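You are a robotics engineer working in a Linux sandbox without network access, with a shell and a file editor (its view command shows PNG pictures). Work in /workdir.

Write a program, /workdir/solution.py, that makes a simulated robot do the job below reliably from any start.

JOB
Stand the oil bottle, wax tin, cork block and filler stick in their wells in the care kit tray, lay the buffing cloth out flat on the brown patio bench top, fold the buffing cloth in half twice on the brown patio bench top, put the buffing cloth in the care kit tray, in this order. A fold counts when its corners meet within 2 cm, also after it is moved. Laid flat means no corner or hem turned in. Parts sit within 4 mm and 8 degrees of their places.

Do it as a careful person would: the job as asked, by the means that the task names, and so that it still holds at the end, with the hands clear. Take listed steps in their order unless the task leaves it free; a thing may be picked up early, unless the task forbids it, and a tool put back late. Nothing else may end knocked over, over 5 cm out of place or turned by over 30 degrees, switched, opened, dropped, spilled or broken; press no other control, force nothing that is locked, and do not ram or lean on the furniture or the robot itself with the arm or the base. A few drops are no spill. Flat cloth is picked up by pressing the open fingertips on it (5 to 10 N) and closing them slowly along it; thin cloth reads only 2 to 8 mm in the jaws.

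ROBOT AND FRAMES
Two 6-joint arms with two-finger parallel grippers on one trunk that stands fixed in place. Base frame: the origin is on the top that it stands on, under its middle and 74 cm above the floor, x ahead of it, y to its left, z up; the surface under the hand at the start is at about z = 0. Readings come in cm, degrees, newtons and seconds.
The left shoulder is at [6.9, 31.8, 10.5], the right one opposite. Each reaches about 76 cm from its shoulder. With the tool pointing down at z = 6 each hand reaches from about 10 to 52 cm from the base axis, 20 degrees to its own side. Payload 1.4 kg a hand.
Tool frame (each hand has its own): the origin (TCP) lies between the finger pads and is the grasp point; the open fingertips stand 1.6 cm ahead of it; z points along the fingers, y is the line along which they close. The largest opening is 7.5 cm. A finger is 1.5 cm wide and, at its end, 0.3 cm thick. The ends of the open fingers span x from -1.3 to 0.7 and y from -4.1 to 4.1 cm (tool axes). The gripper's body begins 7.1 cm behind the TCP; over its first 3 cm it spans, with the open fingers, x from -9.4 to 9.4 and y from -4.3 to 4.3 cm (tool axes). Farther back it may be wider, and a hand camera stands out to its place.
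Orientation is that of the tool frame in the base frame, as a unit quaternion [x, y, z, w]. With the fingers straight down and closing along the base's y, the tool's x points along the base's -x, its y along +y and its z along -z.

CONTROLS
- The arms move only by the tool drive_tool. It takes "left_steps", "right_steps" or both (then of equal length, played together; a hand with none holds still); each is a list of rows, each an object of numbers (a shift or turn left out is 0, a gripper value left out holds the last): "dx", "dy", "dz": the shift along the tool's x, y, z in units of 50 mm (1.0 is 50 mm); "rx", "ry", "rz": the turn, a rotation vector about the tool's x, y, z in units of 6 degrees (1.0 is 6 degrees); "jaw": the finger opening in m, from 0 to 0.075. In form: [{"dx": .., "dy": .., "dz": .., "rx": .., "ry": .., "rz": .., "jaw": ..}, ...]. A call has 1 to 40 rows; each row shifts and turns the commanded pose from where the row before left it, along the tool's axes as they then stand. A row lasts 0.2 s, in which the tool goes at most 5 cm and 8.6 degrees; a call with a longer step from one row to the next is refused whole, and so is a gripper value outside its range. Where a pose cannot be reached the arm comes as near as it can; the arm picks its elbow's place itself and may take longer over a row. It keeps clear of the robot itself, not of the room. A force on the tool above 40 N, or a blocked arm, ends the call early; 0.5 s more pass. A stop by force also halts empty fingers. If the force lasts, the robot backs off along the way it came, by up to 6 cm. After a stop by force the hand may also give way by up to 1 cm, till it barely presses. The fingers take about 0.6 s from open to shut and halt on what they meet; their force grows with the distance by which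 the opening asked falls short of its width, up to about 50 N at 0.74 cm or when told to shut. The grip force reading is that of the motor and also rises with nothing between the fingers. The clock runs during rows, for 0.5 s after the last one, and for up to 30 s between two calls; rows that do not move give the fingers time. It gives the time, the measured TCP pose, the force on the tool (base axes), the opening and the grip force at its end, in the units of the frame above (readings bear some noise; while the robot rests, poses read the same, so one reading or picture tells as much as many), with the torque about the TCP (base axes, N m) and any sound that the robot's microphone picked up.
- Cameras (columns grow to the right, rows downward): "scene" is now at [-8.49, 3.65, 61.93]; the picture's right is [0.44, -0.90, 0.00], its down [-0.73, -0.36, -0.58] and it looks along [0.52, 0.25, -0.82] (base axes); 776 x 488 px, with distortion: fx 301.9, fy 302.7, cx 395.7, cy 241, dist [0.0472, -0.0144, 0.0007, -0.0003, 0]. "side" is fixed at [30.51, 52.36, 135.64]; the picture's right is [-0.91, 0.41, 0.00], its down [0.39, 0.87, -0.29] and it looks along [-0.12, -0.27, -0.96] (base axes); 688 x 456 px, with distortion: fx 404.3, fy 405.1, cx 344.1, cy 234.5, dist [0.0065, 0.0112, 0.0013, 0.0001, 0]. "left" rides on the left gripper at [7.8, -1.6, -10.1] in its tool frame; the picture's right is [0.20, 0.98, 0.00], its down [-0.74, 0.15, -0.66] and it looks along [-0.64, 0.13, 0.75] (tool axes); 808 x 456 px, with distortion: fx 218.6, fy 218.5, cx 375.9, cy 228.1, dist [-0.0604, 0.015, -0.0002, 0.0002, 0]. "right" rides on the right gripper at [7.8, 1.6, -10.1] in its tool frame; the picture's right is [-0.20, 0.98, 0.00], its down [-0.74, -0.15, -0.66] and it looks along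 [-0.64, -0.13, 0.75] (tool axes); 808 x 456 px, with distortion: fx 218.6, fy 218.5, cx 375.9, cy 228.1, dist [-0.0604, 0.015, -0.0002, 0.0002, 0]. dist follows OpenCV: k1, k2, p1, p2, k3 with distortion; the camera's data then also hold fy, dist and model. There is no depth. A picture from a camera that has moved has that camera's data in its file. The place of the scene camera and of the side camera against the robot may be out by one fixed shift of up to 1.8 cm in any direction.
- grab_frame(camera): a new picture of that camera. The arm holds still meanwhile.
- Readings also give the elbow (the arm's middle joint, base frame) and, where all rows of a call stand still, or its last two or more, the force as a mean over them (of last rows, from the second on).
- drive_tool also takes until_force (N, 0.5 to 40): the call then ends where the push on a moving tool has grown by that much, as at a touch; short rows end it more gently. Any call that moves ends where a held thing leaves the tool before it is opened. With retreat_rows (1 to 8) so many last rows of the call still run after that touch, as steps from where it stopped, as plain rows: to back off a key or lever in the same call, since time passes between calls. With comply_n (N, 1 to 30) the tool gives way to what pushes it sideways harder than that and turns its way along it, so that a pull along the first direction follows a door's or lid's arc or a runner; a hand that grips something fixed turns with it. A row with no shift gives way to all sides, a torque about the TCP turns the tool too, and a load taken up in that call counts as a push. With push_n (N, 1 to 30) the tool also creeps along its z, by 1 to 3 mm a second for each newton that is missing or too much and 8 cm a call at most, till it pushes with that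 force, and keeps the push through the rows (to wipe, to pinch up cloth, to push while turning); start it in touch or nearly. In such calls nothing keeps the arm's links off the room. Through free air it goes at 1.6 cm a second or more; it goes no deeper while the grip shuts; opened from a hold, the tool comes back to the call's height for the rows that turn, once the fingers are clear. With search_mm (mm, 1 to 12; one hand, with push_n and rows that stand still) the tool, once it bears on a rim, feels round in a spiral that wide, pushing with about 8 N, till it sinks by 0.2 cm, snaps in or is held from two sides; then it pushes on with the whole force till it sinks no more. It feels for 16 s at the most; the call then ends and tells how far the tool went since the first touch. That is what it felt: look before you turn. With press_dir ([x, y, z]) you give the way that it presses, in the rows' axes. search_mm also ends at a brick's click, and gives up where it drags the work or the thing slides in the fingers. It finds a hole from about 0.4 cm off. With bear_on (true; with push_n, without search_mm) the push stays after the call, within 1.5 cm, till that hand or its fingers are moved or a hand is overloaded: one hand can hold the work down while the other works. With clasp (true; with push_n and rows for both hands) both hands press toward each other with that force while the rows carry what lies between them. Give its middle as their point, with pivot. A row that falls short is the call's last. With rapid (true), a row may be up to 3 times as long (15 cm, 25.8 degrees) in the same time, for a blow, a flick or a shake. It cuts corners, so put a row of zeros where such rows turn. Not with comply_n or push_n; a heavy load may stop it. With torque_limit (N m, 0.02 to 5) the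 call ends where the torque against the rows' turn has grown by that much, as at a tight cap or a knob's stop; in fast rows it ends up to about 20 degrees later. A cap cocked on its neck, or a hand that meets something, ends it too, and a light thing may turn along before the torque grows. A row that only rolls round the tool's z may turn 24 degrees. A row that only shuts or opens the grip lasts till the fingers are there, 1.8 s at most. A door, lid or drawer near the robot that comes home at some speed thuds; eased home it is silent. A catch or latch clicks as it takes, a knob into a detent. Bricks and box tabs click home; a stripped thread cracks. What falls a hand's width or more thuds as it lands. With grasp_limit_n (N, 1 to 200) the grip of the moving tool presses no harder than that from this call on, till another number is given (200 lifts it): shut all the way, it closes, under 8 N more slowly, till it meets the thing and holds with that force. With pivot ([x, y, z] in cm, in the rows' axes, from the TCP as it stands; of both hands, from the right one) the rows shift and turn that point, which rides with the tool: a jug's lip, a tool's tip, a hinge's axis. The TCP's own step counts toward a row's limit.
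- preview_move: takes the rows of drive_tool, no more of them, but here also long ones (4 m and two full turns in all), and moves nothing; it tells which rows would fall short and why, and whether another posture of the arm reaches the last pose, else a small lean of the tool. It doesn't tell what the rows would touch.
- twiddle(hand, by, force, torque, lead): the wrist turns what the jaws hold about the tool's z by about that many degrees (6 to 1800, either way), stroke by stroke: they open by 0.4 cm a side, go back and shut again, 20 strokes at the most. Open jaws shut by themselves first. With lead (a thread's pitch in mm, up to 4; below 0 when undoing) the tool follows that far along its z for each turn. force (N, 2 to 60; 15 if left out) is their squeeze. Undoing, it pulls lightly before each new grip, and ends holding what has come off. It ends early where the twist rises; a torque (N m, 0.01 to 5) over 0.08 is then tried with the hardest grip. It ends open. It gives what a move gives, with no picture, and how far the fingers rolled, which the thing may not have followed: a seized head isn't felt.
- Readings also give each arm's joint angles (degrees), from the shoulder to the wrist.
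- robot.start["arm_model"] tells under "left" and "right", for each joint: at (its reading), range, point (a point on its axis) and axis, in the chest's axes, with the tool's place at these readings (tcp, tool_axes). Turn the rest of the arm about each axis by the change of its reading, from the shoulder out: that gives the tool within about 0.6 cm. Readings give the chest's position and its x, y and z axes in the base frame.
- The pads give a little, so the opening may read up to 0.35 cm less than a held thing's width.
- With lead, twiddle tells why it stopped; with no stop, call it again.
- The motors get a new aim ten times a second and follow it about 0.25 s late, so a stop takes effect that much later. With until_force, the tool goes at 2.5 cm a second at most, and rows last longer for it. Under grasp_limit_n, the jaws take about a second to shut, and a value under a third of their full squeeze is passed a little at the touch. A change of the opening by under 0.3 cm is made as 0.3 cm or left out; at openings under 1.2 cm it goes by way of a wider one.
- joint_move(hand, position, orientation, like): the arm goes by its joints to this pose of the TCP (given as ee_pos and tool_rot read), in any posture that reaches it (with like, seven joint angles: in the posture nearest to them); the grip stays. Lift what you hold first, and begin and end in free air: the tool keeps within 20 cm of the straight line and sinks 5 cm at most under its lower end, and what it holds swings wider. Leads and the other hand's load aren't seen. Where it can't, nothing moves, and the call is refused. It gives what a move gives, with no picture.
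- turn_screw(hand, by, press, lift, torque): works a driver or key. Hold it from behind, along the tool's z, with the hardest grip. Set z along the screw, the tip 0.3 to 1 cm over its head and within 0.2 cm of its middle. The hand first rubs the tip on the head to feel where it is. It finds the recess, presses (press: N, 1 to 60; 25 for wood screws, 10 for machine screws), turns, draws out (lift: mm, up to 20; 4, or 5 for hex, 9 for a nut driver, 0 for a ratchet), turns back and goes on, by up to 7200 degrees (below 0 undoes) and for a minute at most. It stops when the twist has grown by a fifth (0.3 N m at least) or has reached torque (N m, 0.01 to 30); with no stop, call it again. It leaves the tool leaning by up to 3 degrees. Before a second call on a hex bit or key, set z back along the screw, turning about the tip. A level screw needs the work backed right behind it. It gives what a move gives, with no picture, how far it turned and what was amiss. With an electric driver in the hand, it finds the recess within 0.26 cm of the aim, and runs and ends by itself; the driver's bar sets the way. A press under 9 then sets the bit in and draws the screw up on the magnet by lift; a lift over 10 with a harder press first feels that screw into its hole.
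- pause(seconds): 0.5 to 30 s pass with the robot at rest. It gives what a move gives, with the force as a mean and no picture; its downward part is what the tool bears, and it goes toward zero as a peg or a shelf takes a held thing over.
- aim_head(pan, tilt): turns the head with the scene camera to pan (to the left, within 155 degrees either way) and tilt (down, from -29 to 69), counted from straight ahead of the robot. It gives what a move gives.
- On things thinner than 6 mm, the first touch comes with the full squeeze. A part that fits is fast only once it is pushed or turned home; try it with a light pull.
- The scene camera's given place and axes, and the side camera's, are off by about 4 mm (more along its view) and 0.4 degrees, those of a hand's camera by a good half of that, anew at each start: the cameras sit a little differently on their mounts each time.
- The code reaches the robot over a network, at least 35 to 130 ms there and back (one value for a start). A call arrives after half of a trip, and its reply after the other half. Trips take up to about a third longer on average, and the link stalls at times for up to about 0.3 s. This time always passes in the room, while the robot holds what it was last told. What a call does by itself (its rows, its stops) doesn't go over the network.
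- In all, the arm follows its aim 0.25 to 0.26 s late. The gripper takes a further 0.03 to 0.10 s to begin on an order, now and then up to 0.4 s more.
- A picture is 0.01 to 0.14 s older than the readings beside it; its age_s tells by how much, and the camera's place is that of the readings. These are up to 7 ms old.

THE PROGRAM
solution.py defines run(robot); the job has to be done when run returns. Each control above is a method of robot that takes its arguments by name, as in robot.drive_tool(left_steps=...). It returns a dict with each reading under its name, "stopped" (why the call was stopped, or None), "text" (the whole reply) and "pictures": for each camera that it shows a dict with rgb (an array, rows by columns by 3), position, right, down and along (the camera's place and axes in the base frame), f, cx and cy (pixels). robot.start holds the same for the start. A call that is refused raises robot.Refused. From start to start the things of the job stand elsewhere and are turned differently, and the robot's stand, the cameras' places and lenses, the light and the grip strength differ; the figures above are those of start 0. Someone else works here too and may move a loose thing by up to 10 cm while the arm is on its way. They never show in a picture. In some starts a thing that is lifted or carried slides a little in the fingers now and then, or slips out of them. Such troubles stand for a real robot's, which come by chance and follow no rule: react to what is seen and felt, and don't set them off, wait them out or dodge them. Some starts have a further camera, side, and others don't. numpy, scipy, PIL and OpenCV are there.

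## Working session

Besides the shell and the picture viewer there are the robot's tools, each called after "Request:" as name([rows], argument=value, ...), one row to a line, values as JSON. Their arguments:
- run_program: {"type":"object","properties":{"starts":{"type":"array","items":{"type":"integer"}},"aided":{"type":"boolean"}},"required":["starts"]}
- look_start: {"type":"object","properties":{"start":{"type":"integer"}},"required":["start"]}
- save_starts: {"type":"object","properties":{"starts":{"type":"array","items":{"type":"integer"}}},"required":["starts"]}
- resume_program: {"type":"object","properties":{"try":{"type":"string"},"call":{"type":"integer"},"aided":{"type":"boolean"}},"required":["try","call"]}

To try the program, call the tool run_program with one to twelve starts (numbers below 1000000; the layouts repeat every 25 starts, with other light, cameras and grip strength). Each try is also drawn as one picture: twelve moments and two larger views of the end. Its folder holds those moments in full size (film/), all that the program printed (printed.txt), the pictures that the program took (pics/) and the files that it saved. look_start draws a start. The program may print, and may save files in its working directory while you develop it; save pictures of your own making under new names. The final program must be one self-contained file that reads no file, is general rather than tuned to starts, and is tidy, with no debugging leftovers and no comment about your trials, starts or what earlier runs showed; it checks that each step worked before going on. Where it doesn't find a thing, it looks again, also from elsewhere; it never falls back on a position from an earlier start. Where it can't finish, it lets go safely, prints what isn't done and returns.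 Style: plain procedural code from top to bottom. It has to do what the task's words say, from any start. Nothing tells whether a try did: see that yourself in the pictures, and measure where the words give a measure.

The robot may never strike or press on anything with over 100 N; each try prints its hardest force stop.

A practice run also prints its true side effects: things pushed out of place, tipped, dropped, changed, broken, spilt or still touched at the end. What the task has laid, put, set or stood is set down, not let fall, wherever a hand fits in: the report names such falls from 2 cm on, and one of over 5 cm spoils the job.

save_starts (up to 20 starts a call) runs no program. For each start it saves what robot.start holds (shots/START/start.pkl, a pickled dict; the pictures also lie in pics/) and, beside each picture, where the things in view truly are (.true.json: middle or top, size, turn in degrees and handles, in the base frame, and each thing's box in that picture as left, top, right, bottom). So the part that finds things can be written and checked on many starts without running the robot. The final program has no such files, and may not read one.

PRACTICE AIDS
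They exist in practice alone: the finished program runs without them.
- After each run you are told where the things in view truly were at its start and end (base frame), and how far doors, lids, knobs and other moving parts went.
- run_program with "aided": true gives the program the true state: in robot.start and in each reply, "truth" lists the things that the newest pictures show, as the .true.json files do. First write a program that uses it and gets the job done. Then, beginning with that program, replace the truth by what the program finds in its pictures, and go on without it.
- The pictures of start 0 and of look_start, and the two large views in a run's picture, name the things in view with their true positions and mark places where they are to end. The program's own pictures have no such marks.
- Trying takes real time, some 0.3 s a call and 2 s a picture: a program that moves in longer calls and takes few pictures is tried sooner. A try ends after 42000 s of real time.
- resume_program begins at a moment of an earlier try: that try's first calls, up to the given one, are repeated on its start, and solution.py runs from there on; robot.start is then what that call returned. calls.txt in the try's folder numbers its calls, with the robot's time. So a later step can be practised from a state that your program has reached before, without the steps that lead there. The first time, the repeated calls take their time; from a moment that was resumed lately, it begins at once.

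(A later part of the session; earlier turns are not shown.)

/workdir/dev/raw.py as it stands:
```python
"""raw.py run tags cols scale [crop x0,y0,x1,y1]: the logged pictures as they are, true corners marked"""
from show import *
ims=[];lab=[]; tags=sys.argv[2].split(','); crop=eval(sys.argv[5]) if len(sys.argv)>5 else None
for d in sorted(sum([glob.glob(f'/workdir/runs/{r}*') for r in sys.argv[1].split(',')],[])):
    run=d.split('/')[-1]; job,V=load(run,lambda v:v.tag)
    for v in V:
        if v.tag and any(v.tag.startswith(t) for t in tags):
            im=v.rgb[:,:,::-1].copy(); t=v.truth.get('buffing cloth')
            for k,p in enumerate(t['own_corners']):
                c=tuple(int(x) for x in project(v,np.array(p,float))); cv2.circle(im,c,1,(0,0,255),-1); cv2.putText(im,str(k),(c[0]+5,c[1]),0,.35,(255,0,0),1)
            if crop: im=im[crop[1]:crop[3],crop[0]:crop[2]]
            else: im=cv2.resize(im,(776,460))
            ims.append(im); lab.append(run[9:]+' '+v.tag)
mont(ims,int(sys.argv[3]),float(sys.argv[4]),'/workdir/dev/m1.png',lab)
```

Request:
resume_program(try="123_start130", call=350, aided=true)

```text
start 130: the program ran to its end; ended at 716 s after 36 calls; force stops 0; side effects: ck cloth is still touched; picture: runs/125_start130/film.png
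truly, at the start (base frame, cm): worktop oil bottle middle [50.2, 34.7, 5.2], turned 119.0 degrees; wax tin middle [39.8, -10.5, 1.9], turned -20.0 degrees; cork block middle [54.2, 0.0, 1.9], turned 137.0 degrees; filler stick middle [59.3, 22.9, 3.4], turned 0.0 degrees; buffing cloth middle [9.4, 66.1, 2.1], its own corners [[22.5, 68.5, 0.4], [10.2, 70.7, 0.1], [-3.1, 69.0, 0.1], [5.3, 56.1, 0.1]], 20% lying open; brown patio bench top top [27.0, -15.0, 0.0], turned -90.0 degrees; care kit tray top [28.6, 17.0, 0.6], turned -90.0 degrees; care kit tray middle [32.5, 17.0, 1.8], turned 90.0 degrees
truly, at the end (base frame, cm): worktop oil bottle middle [44.7, 8.1, 5.8], turned 55.0 degrees; wax tin middle [44.5, 14.8, 2.5], turned -19.0 degrees; cork block middle [44.6, 21.9, 2.5], turned -90.0 degrees; filler stick middle [44.7, 26.8, 4.0], turned -13.0 degrees; buffing cloth middle [45.2, -18.0, 9.9], its own corners [[44.7, -29.5, 4.2], [46.9, -30.1, 4.9], [51.1, -15.8, 0.2], [38.2, -15.6, 0.1]], 14% lying open; brown patio bench top top [27.0, -15.0, 0.0], turned -90.0 degrees; care kit tray top [28.6, 17.0, 0.6], turned -90.0 degrees; care kit tray middle [32.5, 17.0, 1.8], turned 90.0 degrees
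```

```bash
cd /workdir; cat runs/125*/log.txt | grep -v "press" | cut -c1-200
```

```text
VARIANT run='123_start130',call=63,turn=1,op=4.4,lean=-5
@0 fold call 7 t 678 open 0.52 cover 0.52 sides [35.5 17.8 36.1 17.4] gaps [0.1 0.4 0.6 0.9] pairs [ 0.4  0.7 34.7 35.  35.3 35.6] w [0.0, 0.0]
   C [[23.8, -35.0, 0.3], [55.7, -20.5, 0.3], [56.4, -20.6, 0.2], [24.1, -34.9, 0.1]]
order [np.int64(2), np.int64(1), np.int64(3), np.int64(0)]
start  top-bot far [-0.6  0.4  0.1] near [-0.3  0.   0.2] d [59.5 59.  33.5 33.2] w [0.0, 0.0]
aim left [-0.31  0.14  0.  ] [-0.33  1.7   0.36 -0.3 ] 89 0.3
aim right [1.74 0.26 0.  ] [-0.03  0.05 -0.18 -0.32] 59 0.2
  pin [('left', 0.16, array([-0.1, -0. ,  0.5]))]
left   top-bot far [-0.6  0.3  0.1] near [-0.3  0.1  0.2] d [17.4 16.8 18.5 18.7] w [0.16, 4.44]
  pin [('right', 0.21, array([ 0.5,  0.2, -0. ]))]
shut   top-bot far [-0.6  0.4  0.1] near [ 1.2 -1.2  0.1] d [16.1 15.5 17.9 16.7] w [0.16, 0.21]
tent   top-bot far [-2.3 -0.9 -0.5] near [ 2.3 -2.  -0.1] d [16.6 14.8 17.8 15.9] w [0.16, 0.2]
FAILED Traceback (most recent call last):
  File "/workdir/dev/dbg.py", line 95, in run
    try: f(Spy(robot),box)
         ~^^^^^^^^^^^^^^^^
  File "solution.py", line 43, in run
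    drape(job,spots,line,-13.,g('dl',40))
    ~~~~~^^^^^^^^^^^^^^^^^^^^^^^^^^^^^^^^
  File "/workdir/dev/core.py", line 1964, in drape
    check_grips(job)
    ~~~~~~~~~~~^^^^^
  File "/workdir/dev/core.py", line 1637, in check_grips
    raise Trouble("the cloth has slipped from the fingers")
core.Trouble: the cloth has slipped from the fingers
```

```bash
cd /workdir; B="run='125_start130',call=7"; printf "$B,op=6,both=1\n$B,op=6\n$B,op=7.4,both=1,F=18\n" > dev/queue.txt
```

```text
(no output)
```

Request:
resume_program(try="125_start130", call=357, aided=true)

```text
start 130: the program ran to its end; ended at 731 s after 30 calls; force stops 0; side effects: none; picture: runs/126_start130/film.png
truly, at the start (base frame, cm): worktop oil bottle middle [50.2, 34.7, 5.2], turned 119.0 degrees; wax tin middle [39.8, -10.5, 1.9], turned -20.0 degrees; cork block middle [54.2, 0.0, 1.9], turned 137.0 degrees; filler stick middle [59.3, 22.9, 3.4], turned 0.0 degrees; buffing cloth middle [9.4, 66.1, 2.1], its own corners [[22.5, 68.5, 0.4], [10.2, 70.7, 0.1], [-3.1, 69.0, 0.1], [5.3, 56.1, 0.1]], 20% lying open; brown patio bench top top [27.0, -15.0, 0.0], turned -90.0 degrees; care kit tray top [28.6, 17.0, 0.6], turned -90.0 degrees; care kit tray middle [32.5, 17.0, 1.8], turned 90.0 degrees
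truly, at the end (base frame, cm): worktop oil bottle middle [44.7, 8.1, 5.8], turned 55.0 degrees; wax tin middle [44.5, 14.8, 2.5], turned -19.0 degrees; cork block middle [44.6, 21.9, 2.5], turned -90.0 degrees; filler stick middle [44.7, 26.8, 4.0], turned -13.0 degrees; buffing cloth middle [33.6, -21.7, 0.5], its own corners [[38.7, -31.3, 0.1], [43.3, -29.7, 0.1], [45.0, -28.9, 0.7], [40.6, -30.0, 0.1]], 29% lying open; brown patio bench top top [27.0, -15.0, 0.0], turned -90.0 degrees; care kit tray top [28.6, 17.0, 0.6], turned -90.0 degrees; care kit carton middle [4.5, -61.0, 5.5], turned 96.0 degrees
```

Request:
resume_program(try="125_start130", call=357, aided=true)

```text
start 130: the program ran to its end; ended at 746 s after 40 calls; force stops 0; side effects: none; picture: runs/127_start130/film.png
truly, at the start (base frame, cm): worktop oil bottle middle [50.2, 34.7, 5.2], turned 119.0 degrees; wax tin middle [39.8, -10.5, 1.9], turned -20.0 degrees; cork block middle [54.2, 0.0, 1.9], turned 137.0 degrees; filler stick middle [59.3, 22.9, 3.4], turned 0.0 degrees; buffing cloth middle [9.4, 66.1, 2.1], its own corners [[22.5, 68.5, 0.4], [10.2, 70.7, 0.1], [-3.1, 69.0, 0.1], [5.3, 56.1, 0.1]], 20% lying open; brown patio bench top top [27.0, -15.0, 0.0], turned -90.0 degrees; care kit tray top [28.6, 17.0, 0.6], turned -90.0 degrees; care kit tray middle [32.5, 17.0, 1.8], turned 90.0 degrees
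truly, at the end (base frame, cm): worktop oil bottle middle [44.7, 8.1, 5.8], turned 55.0 degrees; wax tin middle [44.5, 14.8, 2.5], turned -19.0 degrees; cork block middle [44.6, 21.9, 2.5], turned -90.0 degrees; filler stick middle [44.7, 26.8, 4.0], turned -13.0 degrees; buffing cloth middle [33.1, -21.1, 0.4], its own corners [[38.2, -30.8, 0.1], [37.6, -31.8, 0.1], [43.2, -29.7, 0.5], [40.0, -30.3, 0.1]], 28% lying open; brown patio bench top top [27.0, -15.0, 0.0], turned -90.0 degrees; care kit tray top [28.6, 17.0, 0.6], turned -90.0 degrees; care kit carton middle [4.5, -61.0, 5.5], turned 96.0 degrees
```

Request:
resume_program(try="125_start130", call=357, aided=true)

```text
start 130: the program ran to its end; ended at 737 s after 35 calls; force stops 0; side effects: none; picture: runs/128_start130/film.png
truly, at the start (base frame, cm): worktop oil bottle middle [50.2, 34.7, 5.2], turned 119.0 degrees; wax tin middle [39.8, -10.5, 1.9], turned -20.0 degrees; cork block middle [54.2, 0.0, 1.9], turned 137.0 degrees; filler stick middle [59.3, 22.9, 3.4], turned 0.0 degrees; buffing cloth middle [9.4, 66.1, 2.1], its own corners [[22.5, 68.5, 0.4], [10.2, 70.7, 0.1], [-3.1, 69.0, 0.1], [5.3, 56.1, 0.1]], 20% lying open; brown patio bench top top [27.0, -15.0, 0.0], turned -90.0 degrees; care kit tray top [28.6, 17.0, 0.6], turned -90.0 degrees; care kit tray middle [32.5, 17.0, 1.8], turned 90.0 degrees
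truly, at the end (base frame, cm): worktop oil bottle middle [44.7, 8.1, 5.8], turned 55.0 degrees; wax tin middle [44.5, 14.8, 2.5], turned -19.0 degrees; cork block middle [44.6, 21.9, 2.5], turned -90.0 degrees; filler stick middle [44.7, 26.8, 4.0], turned -13.0 degrees; buffing cloth middle [33.1, -21.7, 0.4], its own corners [[40.9, -30.4, 0.1], [41.1, -30.1, 0.6], [42.3, -29.8, 0.8], [41.5, -29.8, 0.2]], 26% lying open; brown patio bench top top [27.0, -15.0, 0.0], turned -90.0 degrees; care kit tray top [28.6, 17.0, 0.6], turned -90.0 degrees; care kit carton middle [4.5, -61.0, 5.5], turned 96.0 degrees
```

```bash
cd /workdir; cat > dev/v.sh <<'E'
#!/bin/bash
for r in "$@"; do grep -v "  press\|^aim\|^   C\|^order\|^@0\|^start\|^  File\|^    \|^Traceback" /workdir/runs/${r}_*/log.txt | sed 's/vs near-top: near-bot, far-bot, far-top//; s/array//g; s/; the commanded.*//; s/STOPPED drive_tool stopped/STOP/; s/: the held thing left the tool//' | cut -c1-170; done
E
chmod +x dev/v.sh; dev/v.sh 126 127 128
```

```text
VARIANT run='125_start130',call=7,op=6,both=1
STOP in row 3 (left hand)
  pin [('left', 0.79, ([-0.1, -0.4,  0.5])), ('right', 0.48, ([-0.5, -0.2, -0. ]))]
shut   top-bot far [-0.8  0.2  0. ] near [ 1.4 -0.9  0.1] d [16.4 15.6 15.1 13.9] w [0.79, 0.48]
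tent   top-bot far [-0.9  0.2  0.1] near [ 1.7 -1.   0.1] d [15.5 14.6 14.2 13. ] w [0.4, 0.42]
hang    [-0.2  1.3 -1.4] [ 2.5  2.3 -4.2] [ 1.7  1.4 -2.2] d [17.3 15.4 14.7 13.7] MAX 5.4 w [0.38, 0.4]
@1 fold call 30 t 731 open 0.29 cover 0.28 sides [17.3 17.9 21.1 17.7] gaps [0.7 1.2 0.8 1. ] pairs [2.  2.3 2.7 4.6 4.9 6.8] w [3.98, 4.0]
end     [1.9 1.3 0. ] [6.3 2.4 0.6] [4.6 1.6 0. ] d [46.3 45.  43.3 41.4] MAX 6.8 w [3.98, 4.0]
VARIANT run='125_start130',call=7,op=6
  pin [('left', 0.45, ([-0.1, -0.1,  0.5]))]
left   top-bot far [-0.6  0.3  0.1] near [-0.3  0.1  0.2] d [17.5 16.9 18.  18.3] w [0.43, 6.04]
STOP in row 9 (right hand)
  pin [('right', 0.63, ([-0.4, -0.3,  0.1]))]
shut   top-bot far [-1.6 -0.5 -0.4] near [-0.1 -0.1  0.2] d [16.5 14.9 15.1 15.3] w [0.43, 0.63]
tent   top-bot far [-4.6 -1.3 -0.6] near [-0.1 -0.2  0.2] d [15.4 11.9 14.3 14.4] w [0.43, 0.34]
hang    [ 1.   0.8 -0.6] [ 4.8  1.4 -3.5] [ 5.  -0.8  1.8] d [17.3 12.6 14.8 14.5] MAX 6.1 w [0.43, 0.34]
@1 fold call 40 t 746 open 0.28 cover 0.27 sides [17.2 17.6 21.  17.4] gaps [0.5 1.2 0.7 1.6] pairs [1.2 1.9 2.8 3.3 5.1 6. ] w [4.04, 4.04]
end     [1.8 0.5 0. ] [5.  1.1 0.4] [-0.6 -1.   0. ] d [45.  40.7 42.9 41.7] MAX 6.0 w [4.04, 4.04]
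VARIANT run='125_start130',call=7,op=7.4,both=1,F=18
STOP in row 2 (left hand)
STOP in row 2 (right hand)
STOP in row 10 (left hand)
  pin [('left', 0.49, ([-0.1, -0.1,  0.4])), ('right', 1.03, ([-0.5, -0.3, -0.1]))]
shut   top-bot far [-0.9  0.1  0. ] near [-0.3  0.   0.2] d [15.3 14.4 14.6 14.9] w [0.49, 1.03]
tent   top-bot far [-0.9  0.2  0. ] near [-0.4  0.1  0.2] d [14.2 13.3 14.3 14.5] w [0.43, 1.0]
hang    [ 0.2  0.5 -0.3] [ 3.4  0.5 -0.9] [2.7 0.1 0.6] d [15.3 13.9 14.9 14.8] MAX 3.6 w [0.43, 0.42]
@1 fold call 35 t 737 open 0.26 cover 0.27 sides [17.8 18.2 18.7 17.6] gaps [0.2 0.6 0.4 0.6] pairs [0.6 0.6 0.9 1.  1.3 1.7] w [4.04, 4.02]
end     [0.6 0.6 0.1] [1.4 0.6 0.7] [0.2 0.3 0.5] d [44.3 43.5 44.2 43.5] MAX 1.7 w [4.04, 4.02]
```

```bash
cd /workdir/dev; python3 raw.py 126,128 pressed,shut,tent 4 0.62 20,0,760,380
```

```text
(no output)
```

View /workdir/dev/m1.png

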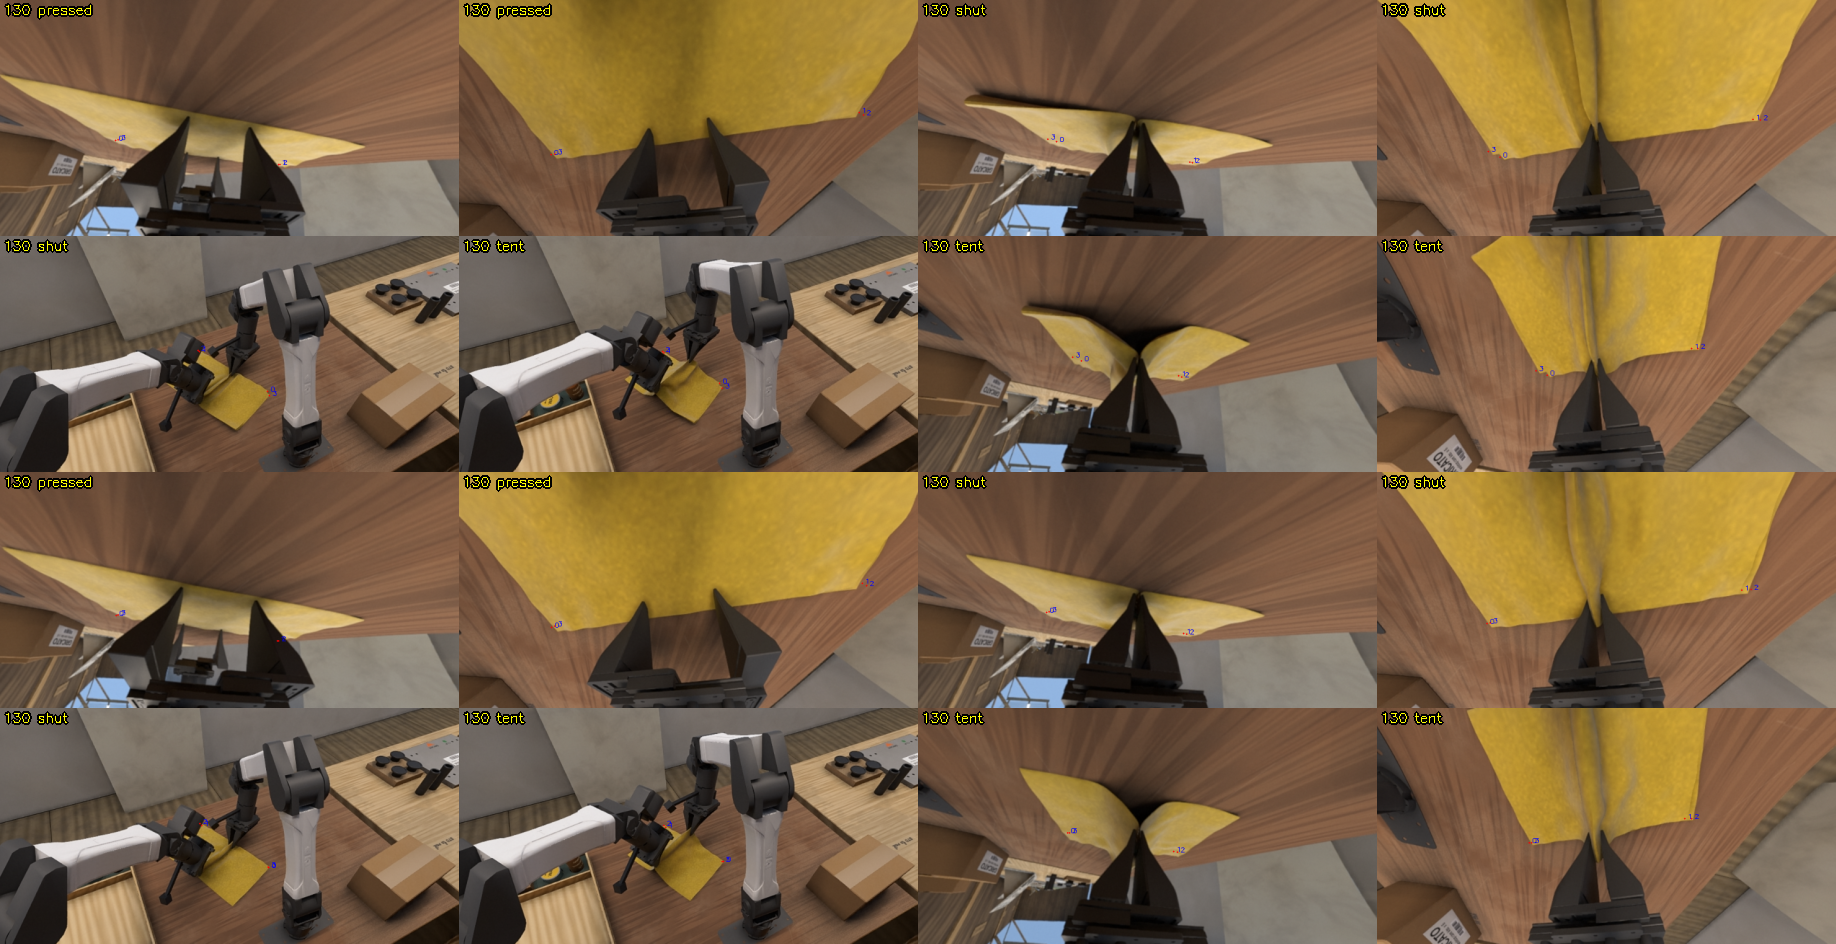

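```bash
cd /workdir; grep "press" runs/128*/log.txt | cut -c1-200; B="run='125_start130',call=7,op=7.4,both=1"; printf "$B,F=20,bR=.5,bL=.5\n$B,F=20,bR=-.5,bL=-.5\n$B,F=20,bR=-.3,bL=.4,fast=1\n" > dev/queue.txt
```

```text
  press {'left': 18, 'right': 18} (array([-0.2,  0.3, -0. ]), [-0.6, -0.6, 21.5]) (array([-0.1, -0.4, -0.2]), [3.0, 1.2, 19.7])
  press {'left': 18, 'right': 18} (array([-0.5,  0.1, -0.1]), [1.0, -0.2, 24.3]) (array([-0.3, -0.3, -0.2]), [1.8, -0.6, 24.0])
  press {'left': 18, 'right': 18} (array([-0.6,  0.1, -0.1]), [1.4, -1.2, 22.3]) (array([-0.4, -0.4, -0.2]), [-1.6, 1.1, 21.5])
  press {'left': 18, 'right': 18} (array([-0.6,  0.1, -0.1]), [-1.2, -3.6, 22.0]) (array([-0.5, -0.2, -0.2]), [-1.2, 0.4, 22.1])
  press {'left': 4.0, 'right': 4.0} (array([-0.3, -0.2,  0.5]), [-2.4, 1.3, 8.9]) (array([-0.5, -0.3, -0. ]), [-1.7, 0.6, 9.4])
```

Request:
resume_program(try="125_start130", call=357, aided=true)

```text
start 130: the program ran to its end; ended at 734 s after 32 calls; force stops 0; side effects: none; picture: runs/129_start130/film.png
truly, at the start (base frame, cm): worktop oil bottle middle [50.2, 34.7, 5.2], turned 119.0 degrees; wax tin middle [39.8, -10.5, 1.9], turned -20.0 degrees; cork block middle [54.2, 0.0, 1.9], turned 137.0 degrees; filler stick middle [59.3, 22.9, 3.4], turned 0.0 degrees; buffing cloth middle [9.4, 66.1, 2.1], its own corners [[22.5, 68.5, 0.4], [10.2, 70.7, 0.1], [-3.1, 69.0, 0.1], [5.3, 56.1, 0.1]], 20% lying open; brown patio bench top top [27.0, -15.0, 0.0], turned -90.0 degrees; care kit tray top [28.6, 17.0, 0.6], turned -90.0 degrees; care kit tray middle [32.5, 17.0, 1.8], turned 90.0 degrees
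truly, at the end (base frame, cm): worktop oil bottle middle [44.7, 8.1, 5.8], turned 55.0 degrees; wax tin middle [44.5, 14.8, 2.5], turned -19.0 degrees; cork block middle [44.6, 21.9, 2.5], turned -90.0 degrees; filler stick middle [44.7, 26.8, 4.0], turned -13.0 degrees; buffing cloth middle [32.8, -22.2, 0.4], its own corners [[39.9, -31.5, 0.1], [40.4, -30.8, 0.4], [42.5, -30.0, 0.9], [40.0, -31.4, 0.2]], 27% lying open; brown patio bench top top [27.0, -15.0, 0.0], turned -90.0 degrees; care kit tray top [28.6, 17.0, 0.6], turned -90.0 degrees; care kit carton middle [4.5, -61.0, 5.5], turned 96.0 degrees
```

Request:
resume_program(try="125_start130", call=357, aided=true)

```text
start 130: the program ran to its end; ended at 734 s after 32 calls; force stops 0; side effects: none; picture: runs/130_start130/film.png
truly, at the start (base frame, cm): worktop oil bottle middle [50.2, 34.7, 5.2], turned 119.0 degrees; wax tin middle [39.8, -10.5, 1.9], turned -20.0 degrees; cork block middle [54.2, 0.0, 1.9], turned 137.0 degrees; filler stick middle [59.3, 22.9, 3.4], turned 0.0 degrees; buffing cloth middle [9.4, 66.1, 2.1], its own corners [[22.5, 68.5, 0.4], [10.2, 70.7, 0.1], [-3.1, 69.0, 0.1], [5.3, 56.1, 0.1]], 20% lying open; brown patio bench top top [27.0, -15.0, 0.0], turned -90.0 degrees; care kit tray top [28.6, 17.0, 0.6], turned -90.0 degrees; care kit tray middle [32.5, 17.0, 1.8], turned 90.0 degrees
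truly, at the end (base frame, cm): worktop oil bottle middle [44.7, 8.1, 5.8], turned 55.0 degrees; wax tin middle [44.5, 14.8, 2.5], turned -19.0 degrees; cork block middle [44.6, 21.9, 2.5], turned -90.0 degrees; filler stick middle [44.7, 26.8, 4.0], turned -13.0 degrees; buffing cloth middle [32.4, -22.2, 0.5], its own corners [[38.5, -30.9, 0.1], [41.0, -31.1, 0.2], [42.7, -30.4, 0.4], [38.9, -30.6, 0.1]], 28% lying open; brown patio bench top top [27.0, -15.0, 0.0], turned -90.0 degrees; care kit tray top [28.6, 17.0, 0.6], turned -90.0 degrees; care kit carton middle [4.5, -61.0, 5.5], turned 96.0 degrees
```

Request:
resume_program(try="125_start130", call=357, aided=true)

```text
start 130: the program ran to its end; ended at 730 s after 30 calls; force stops 0; side effects: none; picture: runs/131_start130/film.png
truly, at the start (base frame, cm): worktop oil bottle middle [50.2, 34.7, 5.2], turned 119.0 degrees; wax tin middle [39.8, -10.5, 1.9], turned -20.0 degrees; cork block middle [54.2, 0.0, 1.9], turned 137.0 degrees; filler stick middle [59.3, 22.9, 3.4], turned 0.0 degrees; buffing cloth middle [9.4, 66.1, 2.1], its own corners [[22.5, 68.5, 0.4], [10.2, 70.7, 0.1], [-3.1, 69.0, 0.1], [5.3, 56.1, 0.1]], 20% lying open; brown patio bench top top [27.0, -15.0, 0.0], turned -90.0 degrees; care kit tray top [28.6, 17.0, 0.6], turned -90.0 degrees; care kit tray middle [32.5, 17.0, 1.8], turned 90.0 degrees
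truly, at the end (base frame, cm): worktop oil bottle middle [44.7, 8.1, 5.8], turned 55.0 degrees; wax tin middle [44.5, 14.8, 2.5], turned -19.0 degrees; cork block middle [44.6, 21.9, 2.5], turned -90.0 degrees; filler stick middle [44.7, 26.8, 4.0], turned -13.0 degrees; buffing cloth middle [32.7, -22.4, 0.4], its own corners [[38.9, -32.2, 0.1], [40.7, -30.8, 0.4], [42.8, -29.8, 0.4], [39.1, -32.1, 0.2]], 28% lying open; brown patio bench top top [27.0, -15.0, 0.0], turned -90.0 degrees; care kit tray top [28.6, 17.0, 0.6], turned -90.0 degrees; care kit carton middle [4.5, -61.0, 5.5], turned 96.0 degrees
```

```bash
cd /workdir; dev/v.sh 129 130 131
```

```text
VARIANT run='125_start130',call=7,op=7.4,both=1,F=20,bR=.5,bL=.5
STOP in row 3 (right hand)
STOP in row 4 (right hand)
  pin [('left', 0.48, ([-0.2, -0.3,  0.5])), ('right', 0.46, ([-0.4, -0. , -0. ]))]
shut   top-bot far [-1.   0.1 -0.1] near [-0.1 -0.1  0.2] d [15.  13.9 15.1 15.2] w [0.48, 0.46]
tent   top-bot far [-1.   0.1  0. ] near [-0.1 -0.1  0.2] d [13.9 13.  14.2 14.3] w [0.46, 0.45]
hang    [ 0.5 -0.   0.2] [ 3.3  1.3 -1.9] [3.1 0.3 0.5] d [16.  13.8 14.4 14.7] MAX 4.1 w [0.45, 0.45]
@1 fold call 32 t 734 open 0.27 cover 0.27 sides [17.3 17.9 19.6 17.9] gaps [0.3 0.5 0.3 1.3] pairs [0.2 0.7 0.9 2.3 2.9 3.1] w [3.94, 3.94]
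end     [0.1 0.1 0.1] [2.6 1.5 0.8] [0.5 0.7 0.3] d [44.2 42.7 42.2 42.1] MAX 3.1 w [3.94, 3.94]
VARIANT run='125_start130',call=7,op=7.4,both=1,F=20,bR=-.5,bL=-.5
STOP in row 3 (right hand)
STOP in row 4 (right hand)
  pin [('left', 0.27, ([-0.1, -0.3,  0.5])), ('right', 0.66, ([-0.3, -0.1, -0. ]))]
shut   top-bot far [-0.6  0.3  0.1] near [-0.  -0.1  0.2] d [15.7 15.  13.9 13.9] w [0.27, 0.66]
tent   top-bot far [-1.7 -0.1 -0.4] near [-0.  -0.1  0.2] d [14.3 13.1 12.9 12.8] w [0.27, 0.34]
hang    [ 0.2  0.3 -0.2] [ 3.1  0.9 -3.4] [ 3.   0.3 -1.6] d [16.2 14.5 13.5 13.4] MAX 4.7 w [0.26, 0.36]
@1 fold call 32 t 734 open 0.28 cover 0.28 sides [17.  18.  20.9 17.8] gaps [1.  1.2 1.3 0.8] pairs [0.5 1.8 2.2 2.5 3.8 4.2] w [3.94, 3.94]
end     [0.4 0.3 0. ] [4.2 0.5 0.3] [ 2.5 -0.2  0.1] d [44.2 42.9 42.1 41.7] MAX 4.2 w [3.94, 3.94]
VARIANT run='125_start130',call=7,op=7.4,both=1,F=20,bR=-.3,bL=.4,fast=1
STOP in row 3 (left hand)
  pin [('left', 0.49, ([-0.2, -0.3,  0.5])), ('right', 0.89, ([-0.3, -0.2, -0.1]))]
shut   top-bot far [-0.8  0.2  0.1] near [-0.2 -0.   0.2] d [15.3 14.5 14.1 14.4] w [0.49, 0.89]
tent   top-bot far [-1.   0.2  0. ] near [ 0.2 -0.1  0.2] d [13.9 13.  13.1 12.8] w [0.49, 0.4]
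hang    [ 0.3 -0.   0.3] [ 4.1  1.9 -2.9] [ 3.4  1.  -0.8] d [15.8 13.8 13.3 13.6] MAX 5.4 w [0.48, 0.4]
@1 fold call 30 t 730 open 0.28 cover 0.27 sides [17.  17.9 19.8 18.4] gaps [0.  0.5 0.2 2.5] pairs [0.2 2.1 2.3 2.3 4.4 4.6] w [3.98, 4.0]
end     [0.2 0.1 0.1] [3.9 2.4 0.3] [1.8 1.4 0.3] d [44.6 42.8 41.1 41. ] MAX 4.6 w [3.98, 4.0]
```

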